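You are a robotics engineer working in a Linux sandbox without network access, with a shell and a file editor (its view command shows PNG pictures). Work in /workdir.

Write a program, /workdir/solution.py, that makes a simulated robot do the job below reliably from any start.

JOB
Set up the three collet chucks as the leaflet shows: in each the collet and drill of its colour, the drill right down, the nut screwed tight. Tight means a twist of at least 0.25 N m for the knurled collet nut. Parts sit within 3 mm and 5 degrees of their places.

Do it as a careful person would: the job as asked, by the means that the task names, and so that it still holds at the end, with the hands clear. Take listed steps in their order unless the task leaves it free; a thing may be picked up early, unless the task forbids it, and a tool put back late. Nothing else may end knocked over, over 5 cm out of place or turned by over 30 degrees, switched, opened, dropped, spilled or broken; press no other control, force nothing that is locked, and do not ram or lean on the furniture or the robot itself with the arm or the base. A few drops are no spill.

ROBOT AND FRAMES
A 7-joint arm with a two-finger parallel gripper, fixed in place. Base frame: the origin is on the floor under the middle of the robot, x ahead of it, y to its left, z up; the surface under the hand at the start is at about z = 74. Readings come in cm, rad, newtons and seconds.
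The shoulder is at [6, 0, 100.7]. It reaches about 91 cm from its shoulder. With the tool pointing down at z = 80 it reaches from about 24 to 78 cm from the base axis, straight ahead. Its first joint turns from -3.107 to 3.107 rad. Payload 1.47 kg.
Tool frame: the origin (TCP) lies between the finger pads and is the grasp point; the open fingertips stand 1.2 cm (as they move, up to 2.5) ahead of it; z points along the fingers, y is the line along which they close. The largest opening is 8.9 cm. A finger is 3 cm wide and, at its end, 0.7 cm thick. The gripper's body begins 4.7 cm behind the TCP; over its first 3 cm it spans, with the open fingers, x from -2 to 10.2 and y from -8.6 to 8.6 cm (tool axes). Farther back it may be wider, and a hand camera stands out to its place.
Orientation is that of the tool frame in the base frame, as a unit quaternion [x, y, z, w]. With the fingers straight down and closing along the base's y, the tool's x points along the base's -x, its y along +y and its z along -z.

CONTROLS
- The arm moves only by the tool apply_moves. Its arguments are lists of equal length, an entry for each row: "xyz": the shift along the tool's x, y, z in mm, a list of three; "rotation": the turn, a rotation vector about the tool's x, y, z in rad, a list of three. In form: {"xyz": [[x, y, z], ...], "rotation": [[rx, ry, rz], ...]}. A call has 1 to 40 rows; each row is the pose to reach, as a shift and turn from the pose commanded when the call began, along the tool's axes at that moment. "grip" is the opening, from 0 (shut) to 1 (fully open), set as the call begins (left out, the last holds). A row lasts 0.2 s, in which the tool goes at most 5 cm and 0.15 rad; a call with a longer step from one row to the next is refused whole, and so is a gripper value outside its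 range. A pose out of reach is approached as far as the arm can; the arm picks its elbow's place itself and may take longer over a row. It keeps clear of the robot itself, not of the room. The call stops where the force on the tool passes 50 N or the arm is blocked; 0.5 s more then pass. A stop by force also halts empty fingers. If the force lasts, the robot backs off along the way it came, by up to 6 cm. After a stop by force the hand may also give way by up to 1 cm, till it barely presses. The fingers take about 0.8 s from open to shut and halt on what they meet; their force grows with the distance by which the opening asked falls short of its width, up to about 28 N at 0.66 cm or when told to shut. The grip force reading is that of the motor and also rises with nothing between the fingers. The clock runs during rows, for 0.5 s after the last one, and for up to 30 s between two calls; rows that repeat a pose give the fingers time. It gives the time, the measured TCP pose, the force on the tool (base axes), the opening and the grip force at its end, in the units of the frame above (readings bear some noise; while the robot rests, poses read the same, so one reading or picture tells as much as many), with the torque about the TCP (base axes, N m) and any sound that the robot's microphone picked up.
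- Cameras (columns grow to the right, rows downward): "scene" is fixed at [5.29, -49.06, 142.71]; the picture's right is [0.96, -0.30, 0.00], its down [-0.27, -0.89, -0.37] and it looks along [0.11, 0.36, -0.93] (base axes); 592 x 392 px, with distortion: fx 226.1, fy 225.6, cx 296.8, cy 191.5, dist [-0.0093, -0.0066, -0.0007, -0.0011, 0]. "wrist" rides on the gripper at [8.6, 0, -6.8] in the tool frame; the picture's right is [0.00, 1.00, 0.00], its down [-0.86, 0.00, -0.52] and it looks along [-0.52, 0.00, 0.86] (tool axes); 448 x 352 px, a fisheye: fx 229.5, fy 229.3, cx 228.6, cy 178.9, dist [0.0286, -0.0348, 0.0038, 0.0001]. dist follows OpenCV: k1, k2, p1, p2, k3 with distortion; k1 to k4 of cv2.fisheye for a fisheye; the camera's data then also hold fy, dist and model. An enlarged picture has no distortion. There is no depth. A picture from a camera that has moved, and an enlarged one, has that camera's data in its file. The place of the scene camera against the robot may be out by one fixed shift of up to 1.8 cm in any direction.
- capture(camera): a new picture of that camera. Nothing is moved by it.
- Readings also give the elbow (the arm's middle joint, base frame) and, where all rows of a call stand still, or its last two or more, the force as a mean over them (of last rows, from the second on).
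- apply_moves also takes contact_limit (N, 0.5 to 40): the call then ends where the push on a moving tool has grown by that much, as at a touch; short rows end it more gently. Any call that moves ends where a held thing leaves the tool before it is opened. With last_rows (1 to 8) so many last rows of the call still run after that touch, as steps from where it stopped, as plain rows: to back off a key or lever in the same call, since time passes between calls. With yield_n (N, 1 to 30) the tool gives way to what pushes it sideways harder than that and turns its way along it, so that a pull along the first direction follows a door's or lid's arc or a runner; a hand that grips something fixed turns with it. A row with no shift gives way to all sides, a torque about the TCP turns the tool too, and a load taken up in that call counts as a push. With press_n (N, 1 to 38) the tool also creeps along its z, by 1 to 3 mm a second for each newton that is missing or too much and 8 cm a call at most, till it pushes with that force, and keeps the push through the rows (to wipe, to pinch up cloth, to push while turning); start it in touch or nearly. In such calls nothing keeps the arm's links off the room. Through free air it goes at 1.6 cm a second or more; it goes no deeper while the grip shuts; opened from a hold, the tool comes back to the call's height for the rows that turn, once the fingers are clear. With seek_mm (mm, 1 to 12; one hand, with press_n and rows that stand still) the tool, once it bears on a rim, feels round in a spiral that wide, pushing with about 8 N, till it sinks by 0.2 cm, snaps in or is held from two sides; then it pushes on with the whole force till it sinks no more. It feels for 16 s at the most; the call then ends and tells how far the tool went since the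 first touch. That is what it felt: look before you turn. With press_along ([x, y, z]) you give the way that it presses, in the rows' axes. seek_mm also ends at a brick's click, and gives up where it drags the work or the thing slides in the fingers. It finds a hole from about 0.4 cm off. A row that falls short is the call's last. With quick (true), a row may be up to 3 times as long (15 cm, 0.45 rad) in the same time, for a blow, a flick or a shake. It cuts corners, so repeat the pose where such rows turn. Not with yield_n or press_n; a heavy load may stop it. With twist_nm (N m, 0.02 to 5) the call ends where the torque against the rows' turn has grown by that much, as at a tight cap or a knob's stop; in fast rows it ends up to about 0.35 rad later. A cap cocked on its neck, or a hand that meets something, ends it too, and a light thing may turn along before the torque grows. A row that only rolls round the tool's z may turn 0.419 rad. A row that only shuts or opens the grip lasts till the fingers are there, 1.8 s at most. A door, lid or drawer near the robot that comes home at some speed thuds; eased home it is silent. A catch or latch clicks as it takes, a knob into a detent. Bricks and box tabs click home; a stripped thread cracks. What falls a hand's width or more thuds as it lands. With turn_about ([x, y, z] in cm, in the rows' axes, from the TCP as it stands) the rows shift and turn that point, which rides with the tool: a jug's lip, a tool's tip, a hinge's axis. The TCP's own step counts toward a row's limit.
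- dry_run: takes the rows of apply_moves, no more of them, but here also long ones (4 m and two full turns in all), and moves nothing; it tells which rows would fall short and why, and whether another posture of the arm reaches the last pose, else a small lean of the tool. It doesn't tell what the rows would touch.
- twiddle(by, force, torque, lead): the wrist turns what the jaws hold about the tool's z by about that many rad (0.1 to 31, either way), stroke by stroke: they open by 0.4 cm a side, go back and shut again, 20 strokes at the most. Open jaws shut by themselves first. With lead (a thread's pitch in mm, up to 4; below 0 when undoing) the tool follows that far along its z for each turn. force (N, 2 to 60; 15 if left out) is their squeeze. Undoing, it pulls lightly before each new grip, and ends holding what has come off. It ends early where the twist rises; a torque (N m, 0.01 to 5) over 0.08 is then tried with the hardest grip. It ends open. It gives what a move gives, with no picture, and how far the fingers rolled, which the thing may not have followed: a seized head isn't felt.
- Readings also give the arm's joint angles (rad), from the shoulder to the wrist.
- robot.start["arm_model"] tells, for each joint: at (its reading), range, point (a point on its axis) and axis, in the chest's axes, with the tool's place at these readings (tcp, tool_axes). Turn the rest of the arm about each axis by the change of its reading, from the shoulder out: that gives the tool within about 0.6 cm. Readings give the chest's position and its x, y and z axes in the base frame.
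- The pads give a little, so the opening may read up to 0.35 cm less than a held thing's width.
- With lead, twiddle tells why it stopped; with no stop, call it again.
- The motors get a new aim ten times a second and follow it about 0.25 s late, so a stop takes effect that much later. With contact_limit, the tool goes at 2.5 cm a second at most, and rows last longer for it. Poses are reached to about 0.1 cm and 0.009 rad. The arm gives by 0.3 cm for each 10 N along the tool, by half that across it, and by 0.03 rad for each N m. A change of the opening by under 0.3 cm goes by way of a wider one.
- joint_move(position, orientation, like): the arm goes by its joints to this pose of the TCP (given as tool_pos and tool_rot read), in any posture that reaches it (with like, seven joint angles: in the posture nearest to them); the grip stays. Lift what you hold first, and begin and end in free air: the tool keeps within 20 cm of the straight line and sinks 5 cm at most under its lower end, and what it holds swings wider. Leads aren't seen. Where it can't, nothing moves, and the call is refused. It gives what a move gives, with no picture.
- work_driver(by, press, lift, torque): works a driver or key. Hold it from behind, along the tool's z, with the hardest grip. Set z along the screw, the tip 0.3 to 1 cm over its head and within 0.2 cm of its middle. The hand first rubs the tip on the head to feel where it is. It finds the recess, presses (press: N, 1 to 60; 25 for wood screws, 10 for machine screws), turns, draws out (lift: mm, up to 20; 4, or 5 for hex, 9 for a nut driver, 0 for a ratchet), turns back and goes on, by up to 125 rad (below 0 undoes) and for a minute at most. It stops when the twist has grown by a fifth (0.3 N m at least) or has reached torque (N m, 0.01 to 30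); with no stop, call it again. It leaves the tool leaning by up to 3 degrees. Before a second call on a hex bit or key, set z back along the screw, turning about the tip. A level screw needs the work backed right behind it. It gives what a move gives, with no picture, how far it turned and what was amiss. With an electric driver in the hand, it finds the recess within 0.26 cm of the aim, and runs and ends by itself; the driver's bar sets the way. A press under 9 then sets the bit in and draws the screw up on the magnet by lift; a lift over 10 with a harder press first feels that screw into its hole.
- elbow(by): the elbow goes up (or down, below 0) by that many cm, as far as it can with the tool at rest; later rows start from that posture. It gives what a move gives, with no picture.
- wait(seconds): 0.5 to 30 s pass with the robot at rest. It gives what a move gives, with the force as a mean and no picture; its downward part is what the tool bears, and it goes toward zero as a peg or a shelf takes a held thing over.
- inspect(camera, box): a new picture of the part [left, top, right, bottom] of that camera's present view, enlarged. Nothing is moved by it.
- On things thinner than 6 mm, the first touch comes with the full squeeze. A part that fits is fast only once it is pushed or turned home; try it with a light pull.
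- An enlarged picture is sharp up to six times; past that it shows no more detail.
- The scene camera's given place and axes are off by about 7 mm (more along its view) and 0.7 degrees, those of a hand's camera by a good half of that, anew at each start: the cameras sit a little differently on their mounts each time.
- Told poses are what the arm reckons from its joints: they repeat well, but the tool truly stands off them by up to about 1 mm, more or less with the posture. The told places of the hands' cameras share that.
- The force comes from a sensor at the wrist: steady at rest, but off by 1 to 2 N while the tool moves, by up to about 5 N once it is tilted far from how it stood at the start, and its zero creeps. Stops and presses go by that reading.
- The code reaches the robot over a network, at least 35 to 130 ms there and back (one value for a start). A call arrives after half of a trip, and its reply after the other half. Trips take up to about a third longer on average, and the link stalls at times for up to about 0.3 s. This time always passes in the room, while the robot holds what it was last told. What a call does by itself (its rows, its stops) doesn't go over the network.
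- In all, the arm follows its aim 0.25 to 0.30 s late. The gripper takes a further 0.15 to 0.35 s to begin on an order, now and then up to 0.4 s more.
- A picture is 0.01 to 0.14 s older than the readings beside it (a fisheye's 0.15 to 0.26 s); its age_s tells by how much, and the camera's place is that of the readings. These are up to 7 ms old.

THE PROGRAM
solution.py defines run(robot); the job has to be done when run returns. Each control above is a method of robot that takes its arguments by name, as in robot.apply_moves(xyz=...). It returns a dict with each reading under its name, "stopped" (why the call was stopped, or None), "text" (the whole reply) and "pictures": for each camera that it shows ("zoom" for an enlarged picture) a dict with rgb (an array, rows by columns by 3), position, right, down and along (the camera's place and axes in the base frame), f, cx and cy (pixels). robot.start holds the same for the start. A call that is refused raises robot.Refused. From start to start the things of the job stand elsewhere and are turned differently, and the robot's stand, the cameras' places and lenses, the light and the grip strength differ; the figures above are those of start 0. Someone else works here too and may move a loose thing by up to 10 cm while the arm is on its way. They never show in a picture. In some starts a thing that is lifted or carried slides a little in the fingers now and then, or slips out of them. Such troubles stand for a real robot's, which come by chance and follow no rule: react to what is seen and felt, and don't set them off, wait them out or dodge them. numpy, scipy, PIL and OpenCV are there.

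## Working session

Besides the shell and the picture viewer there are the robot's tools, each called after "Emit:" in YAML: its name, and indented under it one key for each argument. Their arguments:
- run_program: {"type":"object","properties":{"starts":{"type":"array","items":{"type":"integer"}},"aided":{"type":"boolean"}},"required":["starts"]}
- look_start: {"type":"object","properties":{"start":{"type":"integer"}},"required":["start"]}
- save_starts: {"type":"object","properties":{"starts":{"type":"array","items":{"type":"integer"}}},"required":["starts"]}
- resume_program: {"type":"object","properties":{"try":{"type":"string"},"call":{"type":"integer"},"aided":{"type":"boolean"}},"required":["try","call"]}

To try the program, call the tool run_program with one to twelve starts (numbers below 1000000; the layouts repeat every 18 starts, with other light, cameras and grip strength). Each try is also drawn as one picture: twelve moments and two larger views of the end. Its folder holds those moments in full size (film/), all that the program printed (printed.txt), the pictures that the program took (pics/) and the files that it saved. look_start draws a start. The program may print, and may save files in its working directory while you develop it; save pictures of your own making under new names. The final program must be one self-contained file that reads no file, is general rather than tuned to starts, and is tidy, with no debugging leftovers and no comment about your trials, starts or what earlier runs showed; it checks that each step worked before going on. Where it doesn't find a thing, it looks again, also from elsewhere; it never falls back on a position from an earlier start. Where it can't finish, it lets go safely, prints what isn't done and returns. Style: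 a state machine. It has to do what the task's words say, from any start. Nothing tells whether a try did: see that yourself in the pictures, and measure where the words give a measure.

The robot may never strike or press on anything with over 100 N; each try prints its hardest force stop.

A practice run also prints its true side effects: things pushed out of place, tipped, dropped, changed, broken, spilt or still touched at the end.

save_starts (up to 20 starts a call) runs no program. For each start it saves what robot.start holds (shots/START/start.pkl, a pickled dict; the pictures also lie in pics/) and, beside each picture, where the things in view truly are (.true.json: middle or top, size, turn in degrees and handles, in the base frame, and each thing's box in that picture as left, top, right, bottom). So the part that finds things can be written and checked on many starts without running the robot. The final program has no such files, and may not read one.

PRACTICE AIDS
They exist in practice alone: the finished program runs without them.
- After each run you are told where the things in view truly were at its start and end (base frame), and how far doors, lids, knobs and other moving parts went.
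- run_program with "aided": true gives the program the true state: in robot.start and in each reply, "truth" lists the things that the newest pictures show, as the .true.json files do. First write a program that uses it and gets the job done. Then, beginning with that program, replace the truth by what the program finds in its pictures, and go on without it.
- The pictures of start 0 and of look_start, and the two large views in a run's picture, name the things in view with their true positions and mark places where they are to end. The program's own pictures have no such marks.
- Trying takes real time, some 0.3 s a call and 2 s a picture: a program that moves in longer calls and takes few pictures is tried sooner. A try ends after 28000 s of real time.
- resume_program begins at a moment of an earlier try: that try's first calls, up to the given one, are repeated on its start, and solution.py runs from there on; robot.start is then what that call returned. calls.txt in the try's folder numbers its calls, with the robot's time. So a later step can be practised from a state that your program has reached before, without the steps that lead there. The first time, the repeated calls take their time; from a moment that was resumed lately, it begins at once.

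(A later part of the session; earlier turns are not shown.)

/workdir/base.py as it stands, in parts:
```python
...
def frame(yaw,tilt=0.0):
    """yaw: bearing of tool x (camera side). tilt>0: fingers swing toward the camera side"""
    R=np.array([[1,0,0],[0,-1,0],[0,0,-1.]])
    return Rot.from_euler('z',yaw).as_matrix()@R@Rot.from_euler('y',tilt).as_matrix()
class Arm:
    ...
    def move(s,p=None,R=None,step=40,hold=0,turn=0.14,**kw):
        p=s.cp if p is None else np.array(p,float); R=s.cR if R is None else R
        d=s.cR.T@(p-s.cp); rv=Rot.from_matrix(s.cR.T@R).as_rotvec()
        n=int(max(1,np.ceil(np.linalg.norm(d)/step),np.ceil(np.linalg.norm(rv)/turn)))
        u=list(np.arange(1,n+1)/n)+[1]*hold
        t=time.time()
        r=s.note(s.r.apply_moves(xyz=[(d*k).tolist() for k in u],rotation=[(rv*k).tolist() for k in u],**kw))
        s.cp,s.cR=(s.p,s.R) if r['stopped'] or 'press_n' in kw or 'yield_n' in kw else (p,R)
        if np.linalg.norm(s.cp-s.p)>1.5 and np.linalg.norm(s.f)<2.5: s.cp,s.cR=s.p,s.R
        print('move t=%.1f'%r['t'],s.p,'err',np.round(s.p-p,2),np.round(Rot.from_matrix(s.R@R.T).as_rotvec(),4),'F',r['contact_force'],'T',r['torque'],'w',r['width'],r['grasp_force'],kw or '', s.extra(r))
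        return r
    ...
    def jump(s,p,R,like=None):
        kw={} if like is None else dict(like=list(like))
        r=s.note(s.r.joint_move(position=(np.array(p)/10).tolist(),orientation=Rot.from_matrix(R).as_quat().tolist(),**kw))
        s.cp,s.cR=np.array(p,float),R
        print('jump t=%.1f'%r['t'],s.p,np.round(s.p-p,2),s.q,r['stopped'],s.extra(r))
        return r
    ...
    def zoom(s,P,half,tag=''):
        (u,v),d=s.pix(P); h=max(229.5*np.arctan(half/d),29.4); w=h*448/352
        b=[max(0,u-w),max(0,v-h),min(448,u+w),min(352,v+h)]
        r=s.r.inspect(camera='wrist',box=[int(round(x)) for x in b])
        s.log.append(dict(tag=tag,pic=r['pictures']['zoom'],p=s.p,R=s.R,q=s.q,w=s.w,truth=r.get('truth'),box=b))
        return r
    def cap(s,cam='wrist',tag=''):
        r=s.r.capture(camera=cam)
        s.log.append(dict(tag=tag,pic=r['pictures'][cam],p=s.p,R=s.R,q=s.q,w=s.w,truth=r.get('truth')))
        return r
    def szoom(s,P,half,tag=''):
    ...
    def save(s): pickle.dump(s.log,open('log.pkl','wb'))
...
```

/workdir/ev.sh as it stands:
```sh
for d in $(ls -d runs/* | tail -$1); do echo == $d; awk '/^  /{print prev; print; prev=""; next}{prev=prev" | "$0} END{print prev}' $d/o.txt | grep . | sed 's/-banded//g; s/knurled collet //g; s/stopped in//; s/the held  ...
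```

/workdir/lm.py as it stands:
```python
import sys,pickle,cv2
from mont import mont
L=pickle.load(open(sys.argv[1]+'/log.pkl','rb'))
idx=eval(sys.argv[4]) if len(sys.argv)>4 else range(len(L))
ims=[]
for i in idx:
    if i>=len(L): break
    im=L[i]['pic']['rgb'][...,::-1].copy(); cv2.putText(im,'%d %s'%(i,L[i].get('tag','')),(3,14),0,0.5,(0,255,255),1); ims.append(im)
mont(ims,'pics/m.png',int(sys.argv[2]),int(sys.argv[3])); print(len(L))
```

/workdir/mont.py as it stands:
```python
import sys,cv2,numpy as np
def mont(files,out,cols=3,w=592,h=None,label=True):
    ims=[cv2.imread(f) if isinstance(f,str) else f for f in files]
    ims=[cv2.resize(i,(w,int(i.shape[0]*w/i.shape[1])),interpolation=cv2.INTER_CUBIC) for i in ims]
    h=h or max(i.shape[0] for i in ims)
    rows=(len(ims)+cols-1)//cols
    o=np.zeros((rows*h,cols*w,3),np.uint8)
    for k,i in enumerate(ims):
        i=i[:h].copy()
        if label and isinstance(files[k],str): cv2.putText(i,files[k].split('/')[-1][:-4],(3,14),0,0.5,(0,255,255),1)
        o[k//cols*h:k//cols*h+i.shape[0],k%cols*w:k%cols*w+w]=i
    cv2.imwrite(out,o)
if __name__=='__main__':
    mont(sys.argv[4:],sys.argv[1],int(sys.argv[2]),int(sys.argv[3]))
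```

Emit:
run_program:
  starts: [16,4,8]
  aided: true

```text
start 16: the program ran to its end; ended at 236 s after 151 calls; force stops 0; side effects: none; picture: runs/011_start16/film.png
truly, at the start (base frame, cm): red-banded collet middle [43.7, 1.5, 76.0], turned -138.0 degrees; red-banded drill middle [56.3, -49.8, 79.3], turned -93.0 degrees; yellow-banded collet middle [39.2, 8.6, 76.0], turned -4.0 degrees; yellow-banded drill middle [56.9, -38.8, 79.9], turned -93.0 degrees; blue-banded collet middle [53.0, 0.7, 76.0], turned -164.0 degrees; blue-banded drill middle [56.6, -44.3, 80.4], turned -93.0 degrees; knurled collet nut middle [61.3, 5.4, 75.4], turned -72.0 degrees; knurled collet nut middle [74.8, 12.7, 75.4], turned 15.0 degrees; knurled collet nut middle [67.8, 23.3, 75.4], turned 117.0 degrees
truly, at the end (base frame, cm): red-banded collet middle [43.9, 1.6, 76.0], turned -135.0 degrees; red-banded drill middle [56.3, -49.9, 79.3], turned -94.0 degrees; yellow-banded collet middle [40.0, 9.1, 76.0], turned -13.0 degrees; yellow-banded drill middle [57.1, -38.9, 79.9], turned -83.0 degrees; blue-banded collet middle [53.2, 0.7, 76.0], turned -165.0 degrees; blue-banded drill middle [56.7, -44.4, 80.4], turned -94.0 degrees; knurled collet nut middle [61.5, 5.3, 75.4], turned -72.0 degrees; knurled collet nut middle [74.8, 12.7, 75.4], turned 15.0 degrees; knurled collet nut middle [68.1, 23.4, 75.4], turned 117.0 degrees

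start 4: the program ran to its end; ended at 210 s after 127 calls; force stops 0; side effects: none; picture: runs/011_start4/film.png
truly, at the start (base frame, cm): red-banded collet middle [29.8, -38.8, 76.0], turned -71.0 degrees; red-banded drill middle [-2.4, -79.2, 79.3], turned -149.0 degrees; yellow-banded collet middle [48.2, -28.1, 76.0], turned -139.0 degrees; yellow-banded drill middle [7.0, -73.6, 79.9], turned -149.0 degrees; blue-banded collet middle [35.8, -34.7, 76.0], turned 125.0 degrees; blue-banded drill middle [2.3, -76.4, 80.4], turned -149.0 degrees; knurled collet nut middle [45.4, -35.7, 75.4], turned -87.0 degrees; knurled collet nut middle [53.7, -42.4, 75.4], turned -99.0 degrees; knurled collet nut middle [59.1, -26.7, 75.4], turned -155.0 degrees
truly, at the end (base frame, cm): red-banded collet middle [24.4, -46.4, 76.0], turned -72.0 degrees; red-banded drill middle [-2.4, -79.2, 79.3], turned -149.0 degrees; yellow-banded collet middle [48.4, -28.2, 76.0], turned -139.0 degrees; yellow-banded drill middle [7.0, -73.6, 79.9], turned -149.0 degrees; blue-banded collet middle [27.1, -13.6, 75.3], turned 26.0 degrees; blue-banded drill middle [2.3, -76.4, 80.4], turned -149.0 degrees; knurled collet nut middle [45.2, -35.8, 75.4], turned -86.0 degrees; knurled collet nut middle [54.4, -41.5, 75.4], turned -92.0 degrees; knurled collet nut middle [59.1, -26.9, 75.4], turned -161.0 degrees

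start 8: the program ran to its end; ended at 146 s after 94 calls; force stops 0; side effects: none; picture: runs/011_start8/film.png
truly, at the start (base frame, cm): red-banded collet middle [61.4, 23.2, 76.0], turned 13.0 degrees; red-banded drill middle [72.9, -39.8, 79.3], turned -61.0 degrees; yellow-banded collet middle [43.9, 13.4, 76.0], turned -125.0 degrees; yellow-banded drill middle [67.5, -30.2, 79.9], turned -61.0 degrees; blue-banded collet middle [51.3, 4.6, 76.0], turned -142.0 degrees; blue-banded drill middle [70.2, -35.0, 80.4], turned -61.0 degrees; knurled collet nut middle [65.2, 10.2, 75.4], turned 88.0 degrees; knurled collet nut middle [78.5, 9.3, 75.4], turned -105.0 degrees; knurled collet nut middle [70.8, 19.1, 75.4], turned 118.0 degrees
truly, at the end (base frame, cm): red-banded collet middle [61.6, 23.7, 76.0], turned 17.0 degrees; red-banded drill middle [72.9, -39.8, 79.3], turned -61.0 degrees; yellow-banded collet middle [56.5, 20.4, 75.3], turned 169.0 degrees; yellow-banded drill middle [67.5, -30.2, 79.9], turned -61.0 degrees; blue-banded collet middle [51.4, 4.5, 76.0], turned -147.0 degrees; blue-banded drill middle [70.2, -35.0, 80.4], turned -61.0 degrees; knurled collet nut middle [55.1, 8.1, 75.4], turned 99.0 degrees; knurled collet nut middle [78.5, 9.3, 75.4], turned -105.0 degrees; knurled collet nut middle [70.8, 19.1, 75.4], turned 118.0 degrees; leaflet middle [89.7, -17.1, 87.3], turned -85.0 degrees
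```

```bash
cd /workdir; bash ev.sh 3
```

```text
== runs/011_start16
 | red collet 4.4 | yellow collet 22.9 | blue collet 41.1 | yellow drill 60.8 | nut 81.5 | nut 101.8 | red collet 125.7 | yellow collet 143.4
  t=150.1 lift2 yellow collet held [  7.3   5.8 -79.9] tilt 0 yaw -13.0 w 0.0 tcp [391.9  85.4 851.4]  row 2: ; th []
 | blue collet 155.3
  t=164.1 carry1 blue collet held [-0.9 -1.1 -0.9] tilt 0 yaw -165.0 w 25.6 tcp [413.3   5.6 912.1]  []
 | yellow drill 175.6
  t=180.4 lift1 yellow drill held [ -0.3  -0.4 -18. ] tilt 1 yaw -83.0 w 10.0 tcp [ 569.9 -388.8  869.8]  []
 | nut 195.9 | nut 218.2
== runs/011_start4
 | red collet 5.4 | yellow collet 25.7 | blue collet 47.7
  t=52.9 lift1 blue collet held [  0.4  -1.  -41.6] tilt 0 yaw 124.0 w 0.0 tcp [ 357.7 -347.1  812.6]  []
 | nut 60.4 | nut 81.5
  t=88.4 lift2 nut held [  0.5   0.7 -49.6] tilt 0 yaw -94.0 w 45.099999999999994 tcp [ 536.7 -424.   847.8]  []
  t=89.5 lift3 nut held [  6.8  10.6 -59.2] tilt 0 yaw -92.0 w 0.0 tcp [ 536.9 -424.6  875. ]  row 3: ; th []
 | nut 94.2
  t=101.6 lift1 nut held [  0.9   1.1 -40.7] tilt 0 yaw -158.0 w 0.0 tcp [ 590.1 -267.7  806.4]  row 2: ; th []
 | red collet 110.2
  t=112.3 hover red collet FREE [-54. -75.   0.] tilt 0 yaw -72.0 w 39.900000000000006 tcp [ 297.7 -387.8  821.3]  []
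  t=116.1 lift1 red collet held [ -0.8   1.8 -41.7] tilt 0 yaw -72.0 w 0.0 tcp [ 298.2 -389.5  812.4]  []
 | yellow collet 120.9 | blue collet 142.4
  t=151.0 carry1 blue collet held [ -17.9   97.7 -131.6] tilt 70 yaw 125.0 w 3.2 tcp [ 283.2 -261.5  911.7]  ['heard: thud']
  t=152.0 carry2 blue collet held [  2.2  31.3 -16.7] tilt 90 yaw 26.0 w 0.0 tcp [ 287.  -264.8  912.4]  row 2: ; th []
 | nut 157.8 | nut 179.2 | nut 199.7
  t=205.3 lift1 nut held [ -0.5  -0.3 -40.4] tilt 0 yaw -161.0 w 39.900000000000006 tcp [ 591.6 -267.9  807.2]  []
  t=206.4 lift2 nut held [ -1.8   0.  -18.5] tilt 0 yaw -161.0 w 0.0 tcp [ 593.4 -267.9  824.7]  row 2: ; th []
== runs/011_start8
 | red collet 4.2
  t=9.5 lift1 red collet held [ -0.4   5.5 -40. ] tilt 0 yaw 18.0 w 12.4 tcp [613.8 231.5 812.1]  []
  t=10.5 lift2 red collet held [ -0.9  -1.4 -15.2] tilt 0 yaw 18.0 w 0.0 tcp [614.7 232.9 826.3]  row 2: ; th []
 | yellow collet 15.3 | blue collet 33.6 | nut 55.0
  t=65.3 carry1 nut held [  46.4    3.  -139.6] tilt 0 yaw 99.0 w 0.0 tcp [504.2  75.3 907.3]  row 4: ; th ['heard: thud']
 | red collet 70.7 | yellow collet 90.3
  t=100.7 carry2 yellow collet held [ 126.8   70.1 -147.3] tilt 90 yaw 169.0 w 0.0 tcp [438.6 133.9 912. ]  row 3: ; th ['heard: thud']
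 | blue collet 106.9 | nut 125.5
```

```bash
cd /workdir
cat base.py | sed "s/        print('move t/        0 and print('move t/" > solution.py; cat >> solution.py <<'E'
def look(a,P,yaw,tilt=0,d=90,off=10):
    R=frame(yaw,tilt); a.move(np.array(P)-R[:,2]*d+R[:,0]*off,R)
def run(robot):
    a=Arm(robot);Z=np.array([0,0,1.])
    C=np.array([610.2,-191.1,836]);e=np.array([0,76,0])
    a.jump([500,-190,1020],frame(-2.9),like=[-0.3,0,0,1.5,0,1.5,2.5]);a.cap(tag='wide')
    for yaw,tilt in ((-2.9,0),(-1.9,0),(-0.9,0.5),(-0.2,0),(0.6,0.5),(1.3,0),(2.3,0)):
        look(a,C,yaw,tilt,110,20)
        for k in (1,0,-1): a.zoom(C+k*e,35,'chuck%d'%(1-k))
        a.zoom(C-50*Z,170,'plate')
    a.move(a.cp+60*Z)
    for i in (0,2,4,6,1,3,5):
        t=robot.start['truth'][i];c=np.array(t['centre'])*10
        b=np.arctan2(c[1],c[0]-60)
        for yaw in ((1.6,0,-1.6) if i in(0,4,1,5) else (-1.6,0,1.6)):
            if i%2: look(a,c-[30,-30,0],b+yaw,0,115,50)
            else: look(a,c,b+yaw,0,110,50)
            a.zoom(c,45 if i%2 else 30,t['name'])
        a.move(a.cp+30*Z)
        if i==6: a.move([500,-200,980])
    a.move([450,-190,980],frame(2.3))
    for g in (1,0.6,0.3):
        a.move([450,-190,980],frame(0.95),grip=g); a.szoom(a.p+40*Z,90,'hand');a.cap(tag='fingers')
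    a.move([450,-190,980],frame(0.95-1.57),grip=0.5); a.szoom(a.p+70*Z,110,'hand');a.szoom(a.p+170*Z,200,'hand')
    a.save()
E
```

```text
(no output)
```

Emit:
run_program:
  starts: [34]
  aided: true

```text
start 34: the program ran to its end; ended at 107 s after 101 calls; force stops 0; side effects: none; picture: runs/012_start34/film.png
truly, at the start (base frame, cm): red-banded collet middle [43.7, 1.5, 76.0], turned -138.0 degrees; red-banded drill middle [56.3, -49.8, 79.3], turned -93.0 degrees; yellow-banded collet middle [39.2, 8.6, 76.0], turned -4.0 degrees; yellow-banded drill middle [56.9, -38.8, 79.9], turned -93.0 degrees; blue-banded collet middle [53.0, 0.7, 76.0], turned -164.0 degrees; blue-banded drill middle [56.6, -44.3, 80.4], turned -93.0 degrees; knurled collet nut middle [61.3, 5.4, 75.4], turned -72.0 degrees; knurled collet nut middle [74.8, 12.7, 75.4], turned 15.0 degrees; knurled collet nut middle [67.8, 23.3, 75.4], turned 117.0 degrees
truly, at the end (base frame, cm): red-banded collet middle [43.7, 1.5, 76.0], turned -138.0 degrees; red-banded drill middle [56.3, -49.8, 79.3], turned -93.0 degrees; yellow-banded collet middle [39.2, 8.6, 76.0], turned -4.0 degrees; yellow-banded drill middle [56.9, -38.8, 79.9], turned -93.0 degrees; blue-banded collet middle [53.0, 0.7, 76.0], turned -164.0 degrees; blue-banded drill middle [56.6, -44.3, 80.4], turned -93.0 degrees; knurled collet nut middle [61.3, 5.4, 75.4], turned -72.0 degrees; knurled collet nut middle [74.8, 12.7, 75.4], turned 15.0 degrees; drill stand middle [56.6, -44.3, 75.6], turned -93.0 degrees; leaflet middle [87.5, -18.8, 87.3], turned -77.0 degrees
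jump t=6.5 [ 499.8 -190.1 1019.7] [-0.2 -0.1 -0.3] [-1.690e-01  3.000e-03 -2.410e-01  1.883e+00  2.000e-03  1.253e+00
  2.496e+00] None
```

```bash
cd /workdir; d=$(ls -d runs/* | tail -1); echo $d; python3 lm.py $d 4 448 "[2,4,8,16,29,36,39,42,45,48,50,52,54,56,57,53]"
```

```text
runs/012_start34
58
```

View /workdir/pics/m.png

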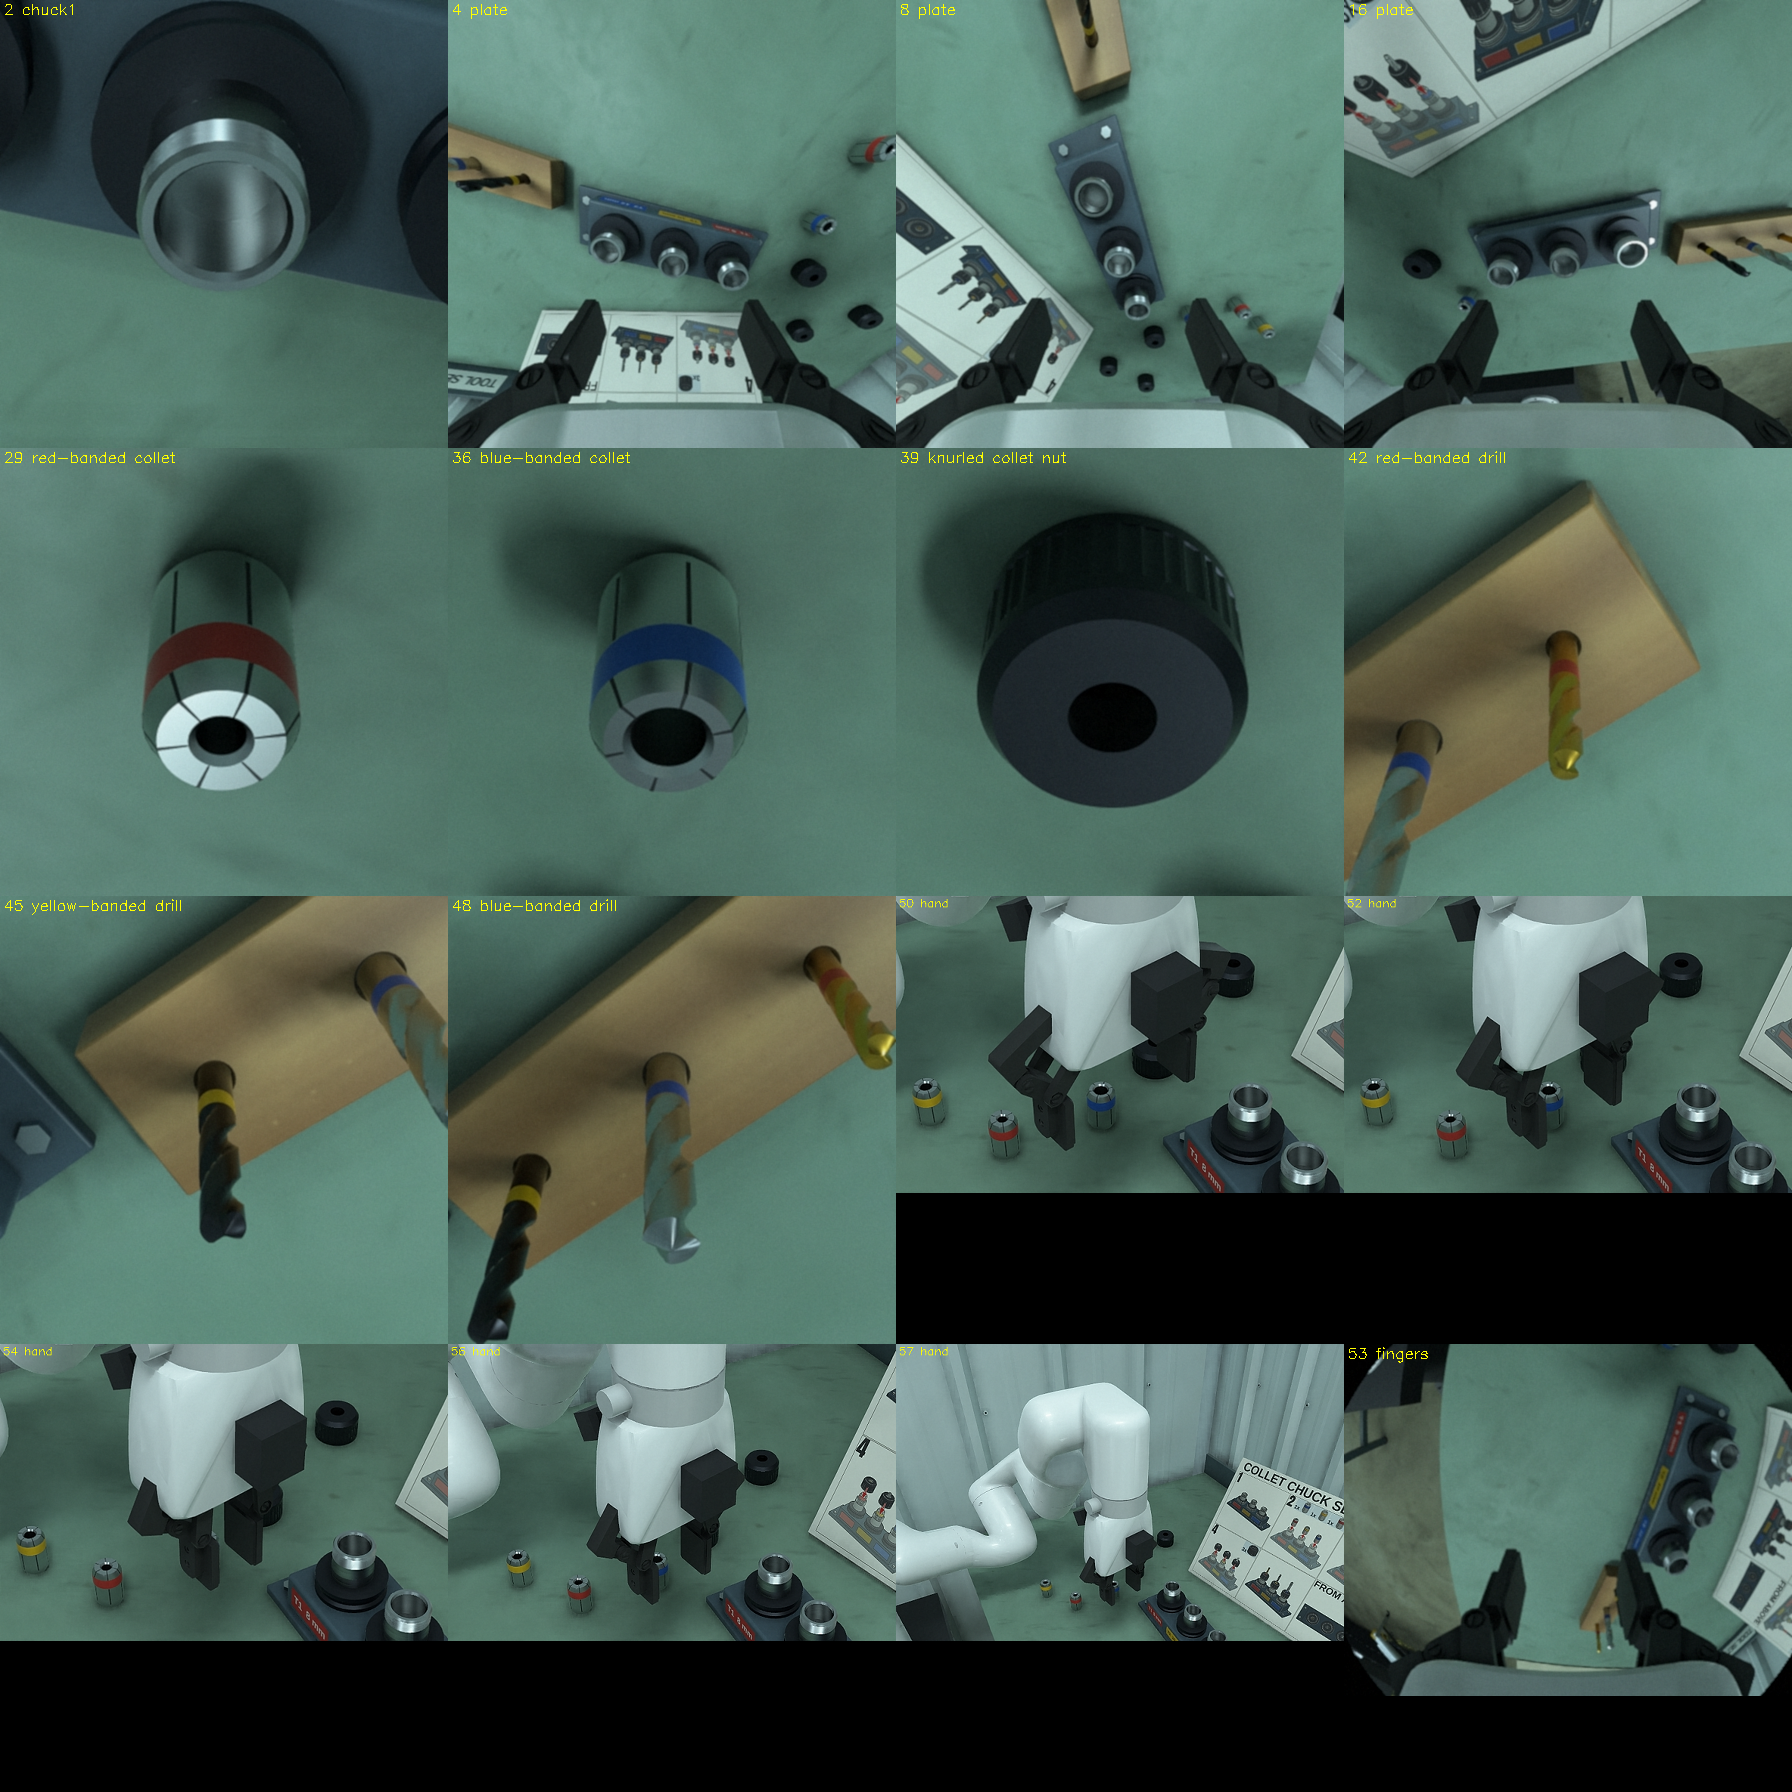

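```bash
cd /workdir; cat > geo.py <<'E'
import pickle,numpy as np,cv2
from scipy.spatial.transform import Rotation as Rot
from scipy.ndimage import map_coordinates
from scipy.optimize import least_squares,minimize
class V:
    def __init__(s,c,fix=np.zeros(6)):
        s.c=c;s.set(fix);s.rgb=c['rgb'];s.m={}
    def set(s,fix):
        c=s.c;A=np.array([c['right'],c['down'],c['along']]);s.o=c['position']*10+A.T@fix[:3];s.A=Rot.from_rotvec(fix[3:]).as_matrix()@A
    def pr(s,P):
        q=(P-s.o)@s.A.T;c=s.c;return q[...,:2]/q[...,2:]*c['f']+[c['cx'],c['cy']]
    def maps(s,b):
        if b not in s.m:
            L=cv2.GaussianBlur(np.log(s.rgb.astype(np.float32)+20),(0,0),1.0)
            gx=cv2.Sobel(L,-1,1,0)/8;gy=cv2.Sobel(L,-1,0,1)/8
            xx=(gx*gx).sum(2);yy=(gy*gy).sum(2);xy=(gx*gy).sum(2);tr=xx+yy
            n=cv2.dilate(tr,np.ones((5,5)))+8*np.median(tr)
            s.m[b]=[cv2.GaussianBlur(m/n,(0,0),b) for m in (xx-yy,2*xy)]
        return s.m[b]
    def sc(s,P,T,b=0.5):
        u=s.pr(P);t=s.pr(P+0.1*T)-u;t/=np.linalg.norm(t,axis=-1,keepdims=True)
        A,B=[map_coordinates(m,[u[...,1],u[...,0]],order=1) for m in s.maps(b)]
        return A*(t[...,1]**2-t[...,0]**2)-B*2*t[...,0]*t[...,1]
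    def circ(s,c,r,a0=-np.pi,a1=np.pi,n=60):
        d=s.o-c;a=np.arctan2(d[1],d[0])+np.linspace(a0,a1,n);z=0*a
        return c+r*np.stack([np.cos(a),np.sin(a),z],1),np.stack([-np.sin(a),np.cos(a),z],1)
E
cat > g1.py <<'E'
from geo import *
L=pickle.load(open('runs/012_start34/log.pkl','rb'))
print([np.round(np.arctan2(L[i]['R'][1,0],L[i]['R'][0,0]),2) for i in (54,56)],L[56]['w'],L[56]['q'])
obs=[];ims=[]
for i,l in enumerate(L):
    if not l['tag'].startswith('chuck'):continue
    k=int(l['tag'][-1]);v=V(l['pic']);C=np.array([610.2,-191.1+76*(1-k),836])
    f=lambda x,b:-v.sc(*v.circ(C+[x[0],x[1],0],x[2]),b).mean()
    g=min(((f([x,y,r],1.5),x,y,r) for x in np.arange(-6,6,.5) for y in np.arange(-6,6,.5) for r in (13.2,13.7,14.2)))
    r=minimize(f,g[1:],args=(0.5,),method='Nelder-Mead',options=dict(initial_simplex=np.array(g[1:])+np.vstack([np.zeros(3),np.eye(3)*.2])))
    P=C+[*r.x[:2],0];obs.append((v,k,v.pr(P),r.x[2]/np.linalg.norm(P-v.o)));print(i,k,r.x.round(2),round(r.fun,2),end=' | ')
    im=cv2.resize(v.rgb[...,::-1],None,fx=2,fy=2)
    for u in v.pr(v.circ(P,r.x[2],n=30)[0]):cv2.circle(im,tuple((u*2+.5).round().astype(int)),1,(0,0,255),-1)
    c=(v.pr(P)*2).astype(int);ims.append(cv2.getRectSubPix(im,(448,448),tuple(map(float,c))))
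from mont import mont
mont(ims[:12],'pics/m.png',4,400)
def res(x):
    o=[]
    for v,k,u,_ in obs:
        v.set(x[:6]);o+=list((v.pr(np.array([x[6+2*k],x[7+2*k],x[12]]))-u)*190/v.c['f'])
    return np.r_[o,x[:3]/40,x[3:6]/0.07]
r=least_squares(res,np.r_[np.zeros(6),610,-115,610,-191,610,-267,836],loss='soft_l1',f_scale=0.3)
print();print(r.x.round(4),r.fun.round(1));res(r.x)
print([round(q*np.linalg.norm(np.array([r.x[6+2*k],r.x[7+2*k],r.x[12]])-v.o),2) for v,k,u,q in obs])
np.save('fix34.npy',r.x)
E
python3 g1.py | sed 's/np.float64//g'
```

```text
[(1.76), (1.76)] 44.900000000000006 [ 0.415  1.88  -2.429  1.993  1.531  2.475  3.061]
1 0 [-0.15 -0.23 14.19] -0.56 | 2 1 [-1.7  -0.79 14.16] -0.62 | 3 2 [-0.69 -1.55 14.22] -0.64 | 5 0 [ 1.29  1.66 14.27] -0.58 | 6 1 [ 0.67 -0.29 14.2 ] -0.67 | 7 2 [-0.36 -1.18 14.14] -0.81 | 9 0 [ 2.03  2.74 14.3 ] -0.76 | 10 1 [ 1.26  1.25 14.15] -0.83 | 11 2 [ 1.19  0.17 14.09] -0.81 | 13 0 [-0.3   1.75 14.19] -0.67 | 14 1 [ 1.48  1.15 12.88] -0.56 | 15 2 [ 0.53  1.4  14.09] -0.76 | 17 0 [ 0.42  4.17 14.21] -0.79 | 18 1 [ 0.11  2.63 14.2 ] -0.82 | 19 2 [-0.17  1.67 14.16] -0.79 | 21 0 [-0.8   3.16 14.08] -0.82 | 22 1 [-0.99  2.36 14.08] -0.7 | 23 2 [-1.82  1.25 14.09] -0.82 | 25 0 [-1.71  2.01 14.16] -0.78 | 26 1 [-2.14  0.75 14.16] -0.69 | 27 2 [-2.43 -0.15 14.16] -0.77 | 
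[-4.423000e-01  2.795300e+00 -1.381800e+00 -7.400000e-03 -8.200000e-03
  1.000000e-04  6.100995e+02 -1.126388e+02  6.099293e+02 -1.901903e+02
  6.096394e+02 -2.673552e+02  8.367969e+02] [ 0.6 -0.2  0.1  0.6  0.2 -0.5 -0.  -0.3  0.  -0.1 -0.3  0.1  0.5 -0.
  0.1 -0.5  0.1 -0.  -1.8 -0.7 -0.6  0.6 -0.  -0.1  0.   0.2 -0.   0.1
 -0.1  0.   0.1 -0.2 -0.1  0.2 -0.   0.1 -0.1  0.1  0.2  0.1 -0.   0.3
 -0.   0.1 -0.  -0.1 -0.1  0. ]
[(14.31), (14.27), (14.25), (14.3), (14.28), (14.26), (14.27), (14.2), (14.19), (14.23), (12.98), (14.21), (14.24), (14.25), (14.21), (14.2), (14.17), (14.15), (14.3), (14.25), (14.2)]
```

View /workdir/pics/m.png

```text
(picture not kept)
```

```bash
cd /workdir; cat > g2.py <<'E'
from geo import *
from scipy.ndimage import maximum_filter
np.set_printoptions(suppress=True,linewidth=200)
L=pickle.load(open('runs/012_start34/log.pkl','rb'));x=np.load('fix34.npy')
last=None
for i,l in enumerate(L):
    if last is None or abs(l['q']-last).max()>0.01: print(i,l['p'].round(0),round(np.arctan2(l['R'][1,0],l['R'][0,0]),2),l['q'].round(2))
    last=l['q']
def hough(items,rs,hs,a0,a1,name,thr=0.22):
    M=np.zeros((len(rs),len(hs)))
    for v,c in items:
        P,T=v.circ(c,1.0,a0,a1,24);D=P-c
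        PP=c+rs[:,None,None,None]*D+hs[None,:,None,None]*np.array([0,0,1.])
        M+=v.sc(PP,T).mean(-1)/len(items)
    pk=np.argwhere((M==maximum_filter(M,7))&(M>thr))
    print(name,' '.join('(r%.1f h%.1f %.2f)'%(rs[a],hs[b],M[a,b]) for a,b in sorted(pk,key=lambda p:-M[p[0],p[1]])[:12]))
it=[(V(l['pic'],x[:6]),np.array([*x[6+2*int(l['tag'][-1]):][:2],x[12]])) for l in L if l['tag'].startswith('chuck')]
hough(it,np.arange(10,36,.15),np.arange(-60,2,.2),-1.7,1.7,'chuck near',.15)
hough(it,np.arange(10,36,.15),np.arange(-60,2,.2),1.4,2*np.pi-1.4,'chuck far',.15)
for i0,r0,h0 in ((29,10.3,41),(32,10.3,41),(35,10.3,41),(38,20,29)):
    vs=[V(L[i]['pic'],x[:6]) for i in range(i0,i0+3)]
    c=np.array([t for t in L[i0]['truth'] if t['name']==L[i0]['tag']][0]['centre'])*[10,10,0]+[0,0,740+h0]
    f=lambda p,b:-np.mean([v.sc(*v.circ(c+p[:3],p[3]),b).mean() for v in vs])
    best=min((minimize(f,p0:=np.array([0,0,dz,r0+dr]),args=(1.0,),method='Nelder-Mead',options=dict(initial_simplex=p0+np.vstack([np.zeros(4),np.eye(4)*.5]))) for dz in (0,1) for dr in (-.5,0,.5)),key=lambda r:r.fun)
    print(L[i0]['tag'],best.x.round(2),round(best.fun,2))
    it=[(v,c+best.x[:3]-[0,0,h0]) for v in vs]
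    hough(it,np.arange(3,25,.1),np.arange(-2,h0+2,.2),-1.6,1.6,' near')
    hough(it,np.arange(3,25,.1),np.arange(-2,h0+2,.2),1.5,2*np.pi-1.5,' far')
E
python3 g2.py
```

```text
0 [ 500. -190. 1020.] -2.91 [-0.17  0.   -0.24  1.88  0.    1.25  2.5 ]
1 [ 591. -196.  946.] -2.9 [-0.17  0.35 -0.22  1.66  0.08  1.14  2.49]
5 [ 604. -210.  946.] -1.9 [-0.29  0.4  -0.1   1.58  0.04  1.17  1.51]
9 [ 588. -163.  942.] -0.9 [-0.16  0.08 -0.07  2.16 -0.57  0.57  1.1 ]
13 [ 630. -194.  946.] -0.2 [-0.37  0.47  0.05  1.48 -0.02  1.2  -0.12]
17 [ 581. -211.  943.] 0.6 [-0.73  0.2   0.22  1.97  0.56  0.82 -1.48]
21 [ 615. -173.  946.] 1.3 [-0.49  0.4   0.23  1.58 -0.1   1.17 -1.53]
25 [ 597. -176.  946.] 2.3 [-0.66  0.36  0.41  1.67 -0.16  1.14 -2.51]
29 [433.  65. 870.] 1.64 [-0.43 -0.19  0.61  2.51  0.14  0.79 -1.57]
30 [487.  16. 870.] 0.04 [-0.57  0.    0.61  2.34  0.    0.8   0.  ]
31 [438. -35. 870.] -1.56 [-0.78 -0.2   0.69  2.51  0.18  0.79  1.32]
32 [403.  37. 870.] -1.35 [-0.63 -0.37  0.74  2.62  0.33  0.82  1.2 ]
33 [441.  99. 870.] 0.25 [-0.38 -0.13  0.63  2.46  0.11  0.79 -0.08]
34 [378. 134. 870.] 1.85 [-0.08 -0.31  0.49  2.62  0.2   0.8  -1.6 ]
35 [527.  58. 870.] 1.61 [-0.24  0.14  0.37  2.18 -0.07  0.83 -1.44]
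36 [580.   7. 870.] 0.02 [-0.13  0.28  0.15  1.98 -0.05  0.89  0.04]
37 [529. -44. 870.] -1.58 [-0.04  0.13 -0.05  2.18  0.01  0.83  1.48]
38 [617.   4. 864.] -1.5 [-0.04  0.4   0.05  1.82 -0.02  0.92  1.53]
39 [663.  59. 864.] 0.1 [-0.14  0.57  0.3   1.58 -0.19  1.01  0.12]
40 [607. 103. 864.] 1.7 [-0.38  0.48  0.64  1.82 -0.35  0.96 -1.28]
41 [ 567. -431.  908.] 0.82 [-0.85  0.78  0.24  1.11 -0.17  1.28 -1.44]
42 [ 566. -496.  907.] -0.66 [-0.78  1.19 -0.01  0.36  0.01  1.59 -0.11]
43 [ 497. -502.  909.] -2.38 [-0.67  0.78 -0.31  1.12  0.23  1.28  1.42]
44 [ 508. -397.  914.] -2.25 [-0.48  0.49 -0.3   1.55  0.16  1.12  1.43]
45 [ 579. -388.  914.] -0.65 [-0.65  0.67  0.02  1.25 -0.01  1.22  0.02]
46 [ 568. -318.  914.] 0.95 [-0.79  0.5   0.3   1.55 -0.15  1.12 -1.42]
47 [ 568. -374.  920.] 0.88 [-0.81  0.61  0.25  1.35 -0.15  1.2  -1.43]
48 [ 574. -445.  919.] -0.71 [-0.69  0.84 -0.05  0.95  0.04  1.36 -0.02]
49 [ 502. -449.  919.] -2.32 [-0.57  0.62 -0.32  1.35  0.2   1.21  1.42]
50 [ 449. -189.  978.] 1.76 [ 0.42  1.88 -2.43  2.    1.53  2.48  3.06]
chuck near (r14.2 h-0.2 0.49) (r16.6 h-0.2 0.43) (r17.8 h-12.6 0.43) (r13.2 h-1.8 0.37) (r30.7 h-34.2 0.36) (r17.8 h-1.4 0.32) (r31.3 h-44.4 0.26) (r31.6 h-42.8 0.26) (r30.6 h-49.4 0.26) (r16.9 h-3.6 0.24) (r17.8 h-33.4 0.23) (r18.0 h-23.2 0.21)
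chuck far (r14.2 h0.0 0.49) (r16.8 h0.2 0.46) (r17.8 h-1.8 0.40) (r13.2 h-2.0 0.38) (r14.5 h-4.2 0.30) (r30.4 h-32.8 0.25) (r18.3 h-8.0 0.24) (r17.2 h-6.6 0.23)
red-banded collet [-0.11 -0.48  0.19 10.46] -0.47
 near (r13.0 h26.2 0.69) (r5.3 h41.2 0.66) (r12.9 h35.8 0.59) (r10.5 h41.0 0.56) (r4.2 h39.6 0.56) (r12.5 h3.2 0.44) (r13.3 h4.6 0.40) (r11.5 h1.4 0.39) (r13.3 h2.4 0.38) (r3.0 h38.2 0.37) (r11.6 h-1.4 0.36) (r11.5 h-0.4 0.35)
 far (r4.1 h39.4 0.70) (r10.5 h41.0 0.58) (r5.3 h41.0 0.40) (r3.1 h31.0 0.26)
yellow-banded collet [ 0.07  1.06  0.17 10.45] -0.38
 near (r13.1 h26.4 0.61) (r12.8 h35.6 0.53) (r6.2 h41.0 0.51) (r13.0 h2.6 0.43) (r13.4 h4.8 0.42) (r10.5 h41.2 0.42) (r11.5 h-1.2 0.39) (r12.3 h0.4 0.38) (r13.9 h4.0 0.37) (r11.8 h2.0 0.36) (r3.6 h23.0 0.34) (r3.0 h37.0 0.33)
 far (r4.9 h39.6 0.53) (r10.3 h41.2 0.42) (r3.3 h41.6 0.38) (r6.4 h41.0 0.32) (r3.2 h29.6 0.27) (r3.5 h23.4 0.26) (r3.9 h2.4 0.26) (r3.0 h3.6 0.25) (r4.9 h1.0 0.24) (r3.9 h13.4 0.23) (r13.2 h29.8 0.23) (r3.0 h14.6 0.22)
blue-banded collet [-0.25  0.19  0.36 10.46] -0.44
 near (r7.3 h41.2 0.65) (r13.1 h26.4 0.61) (r10.5 h41.0 0.54) (r13.2 h36.4 0.53) (r6.2 h39.6 0.51) (r12.3 h2.8 0.45) (r13.2 h4.4 0.41) (r12.6 h0.6 0.39) (r10.2 h-0.8 0.37) (r3.3 h22.6 0.33) (r10.9 h-2.0 0.32) (r3.6 h36.4 0.31)
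 far (r6.1 h39.4 0.64) (r10.5 h41.0 0.53) (r7.3 h41.0 0.36) (r3.3 h42.8 0.34) (r3.6 h2.8 0.26) (r3.0 h14.6 0.23) (r3.2 h23.8 0.23)
knurled collet nut [-0.92  0.77  0.6  19.79] -0.42
 near (r7.3 h29.2 0.57) (r22.6 h0.4 0.48) (r19.8 h29.0 0.48) (r21.5 h-1.8 0.43) (r22.7 h24.4 0.41) (r5.9 h27.2 0.38) (r24.2 h3.6 0.29) (r4.4 h25.2 0.27) (r21.8 h22.8 0.27) (r21.4 h1.0 0.25) (r21.9 h2.4 0.22)
 far (r7.3 h29.0 0.56) (r19.8 h29.0 0.49) (r22.2 h26.2 0.38) (r24.2 h24.0 0.24)
```

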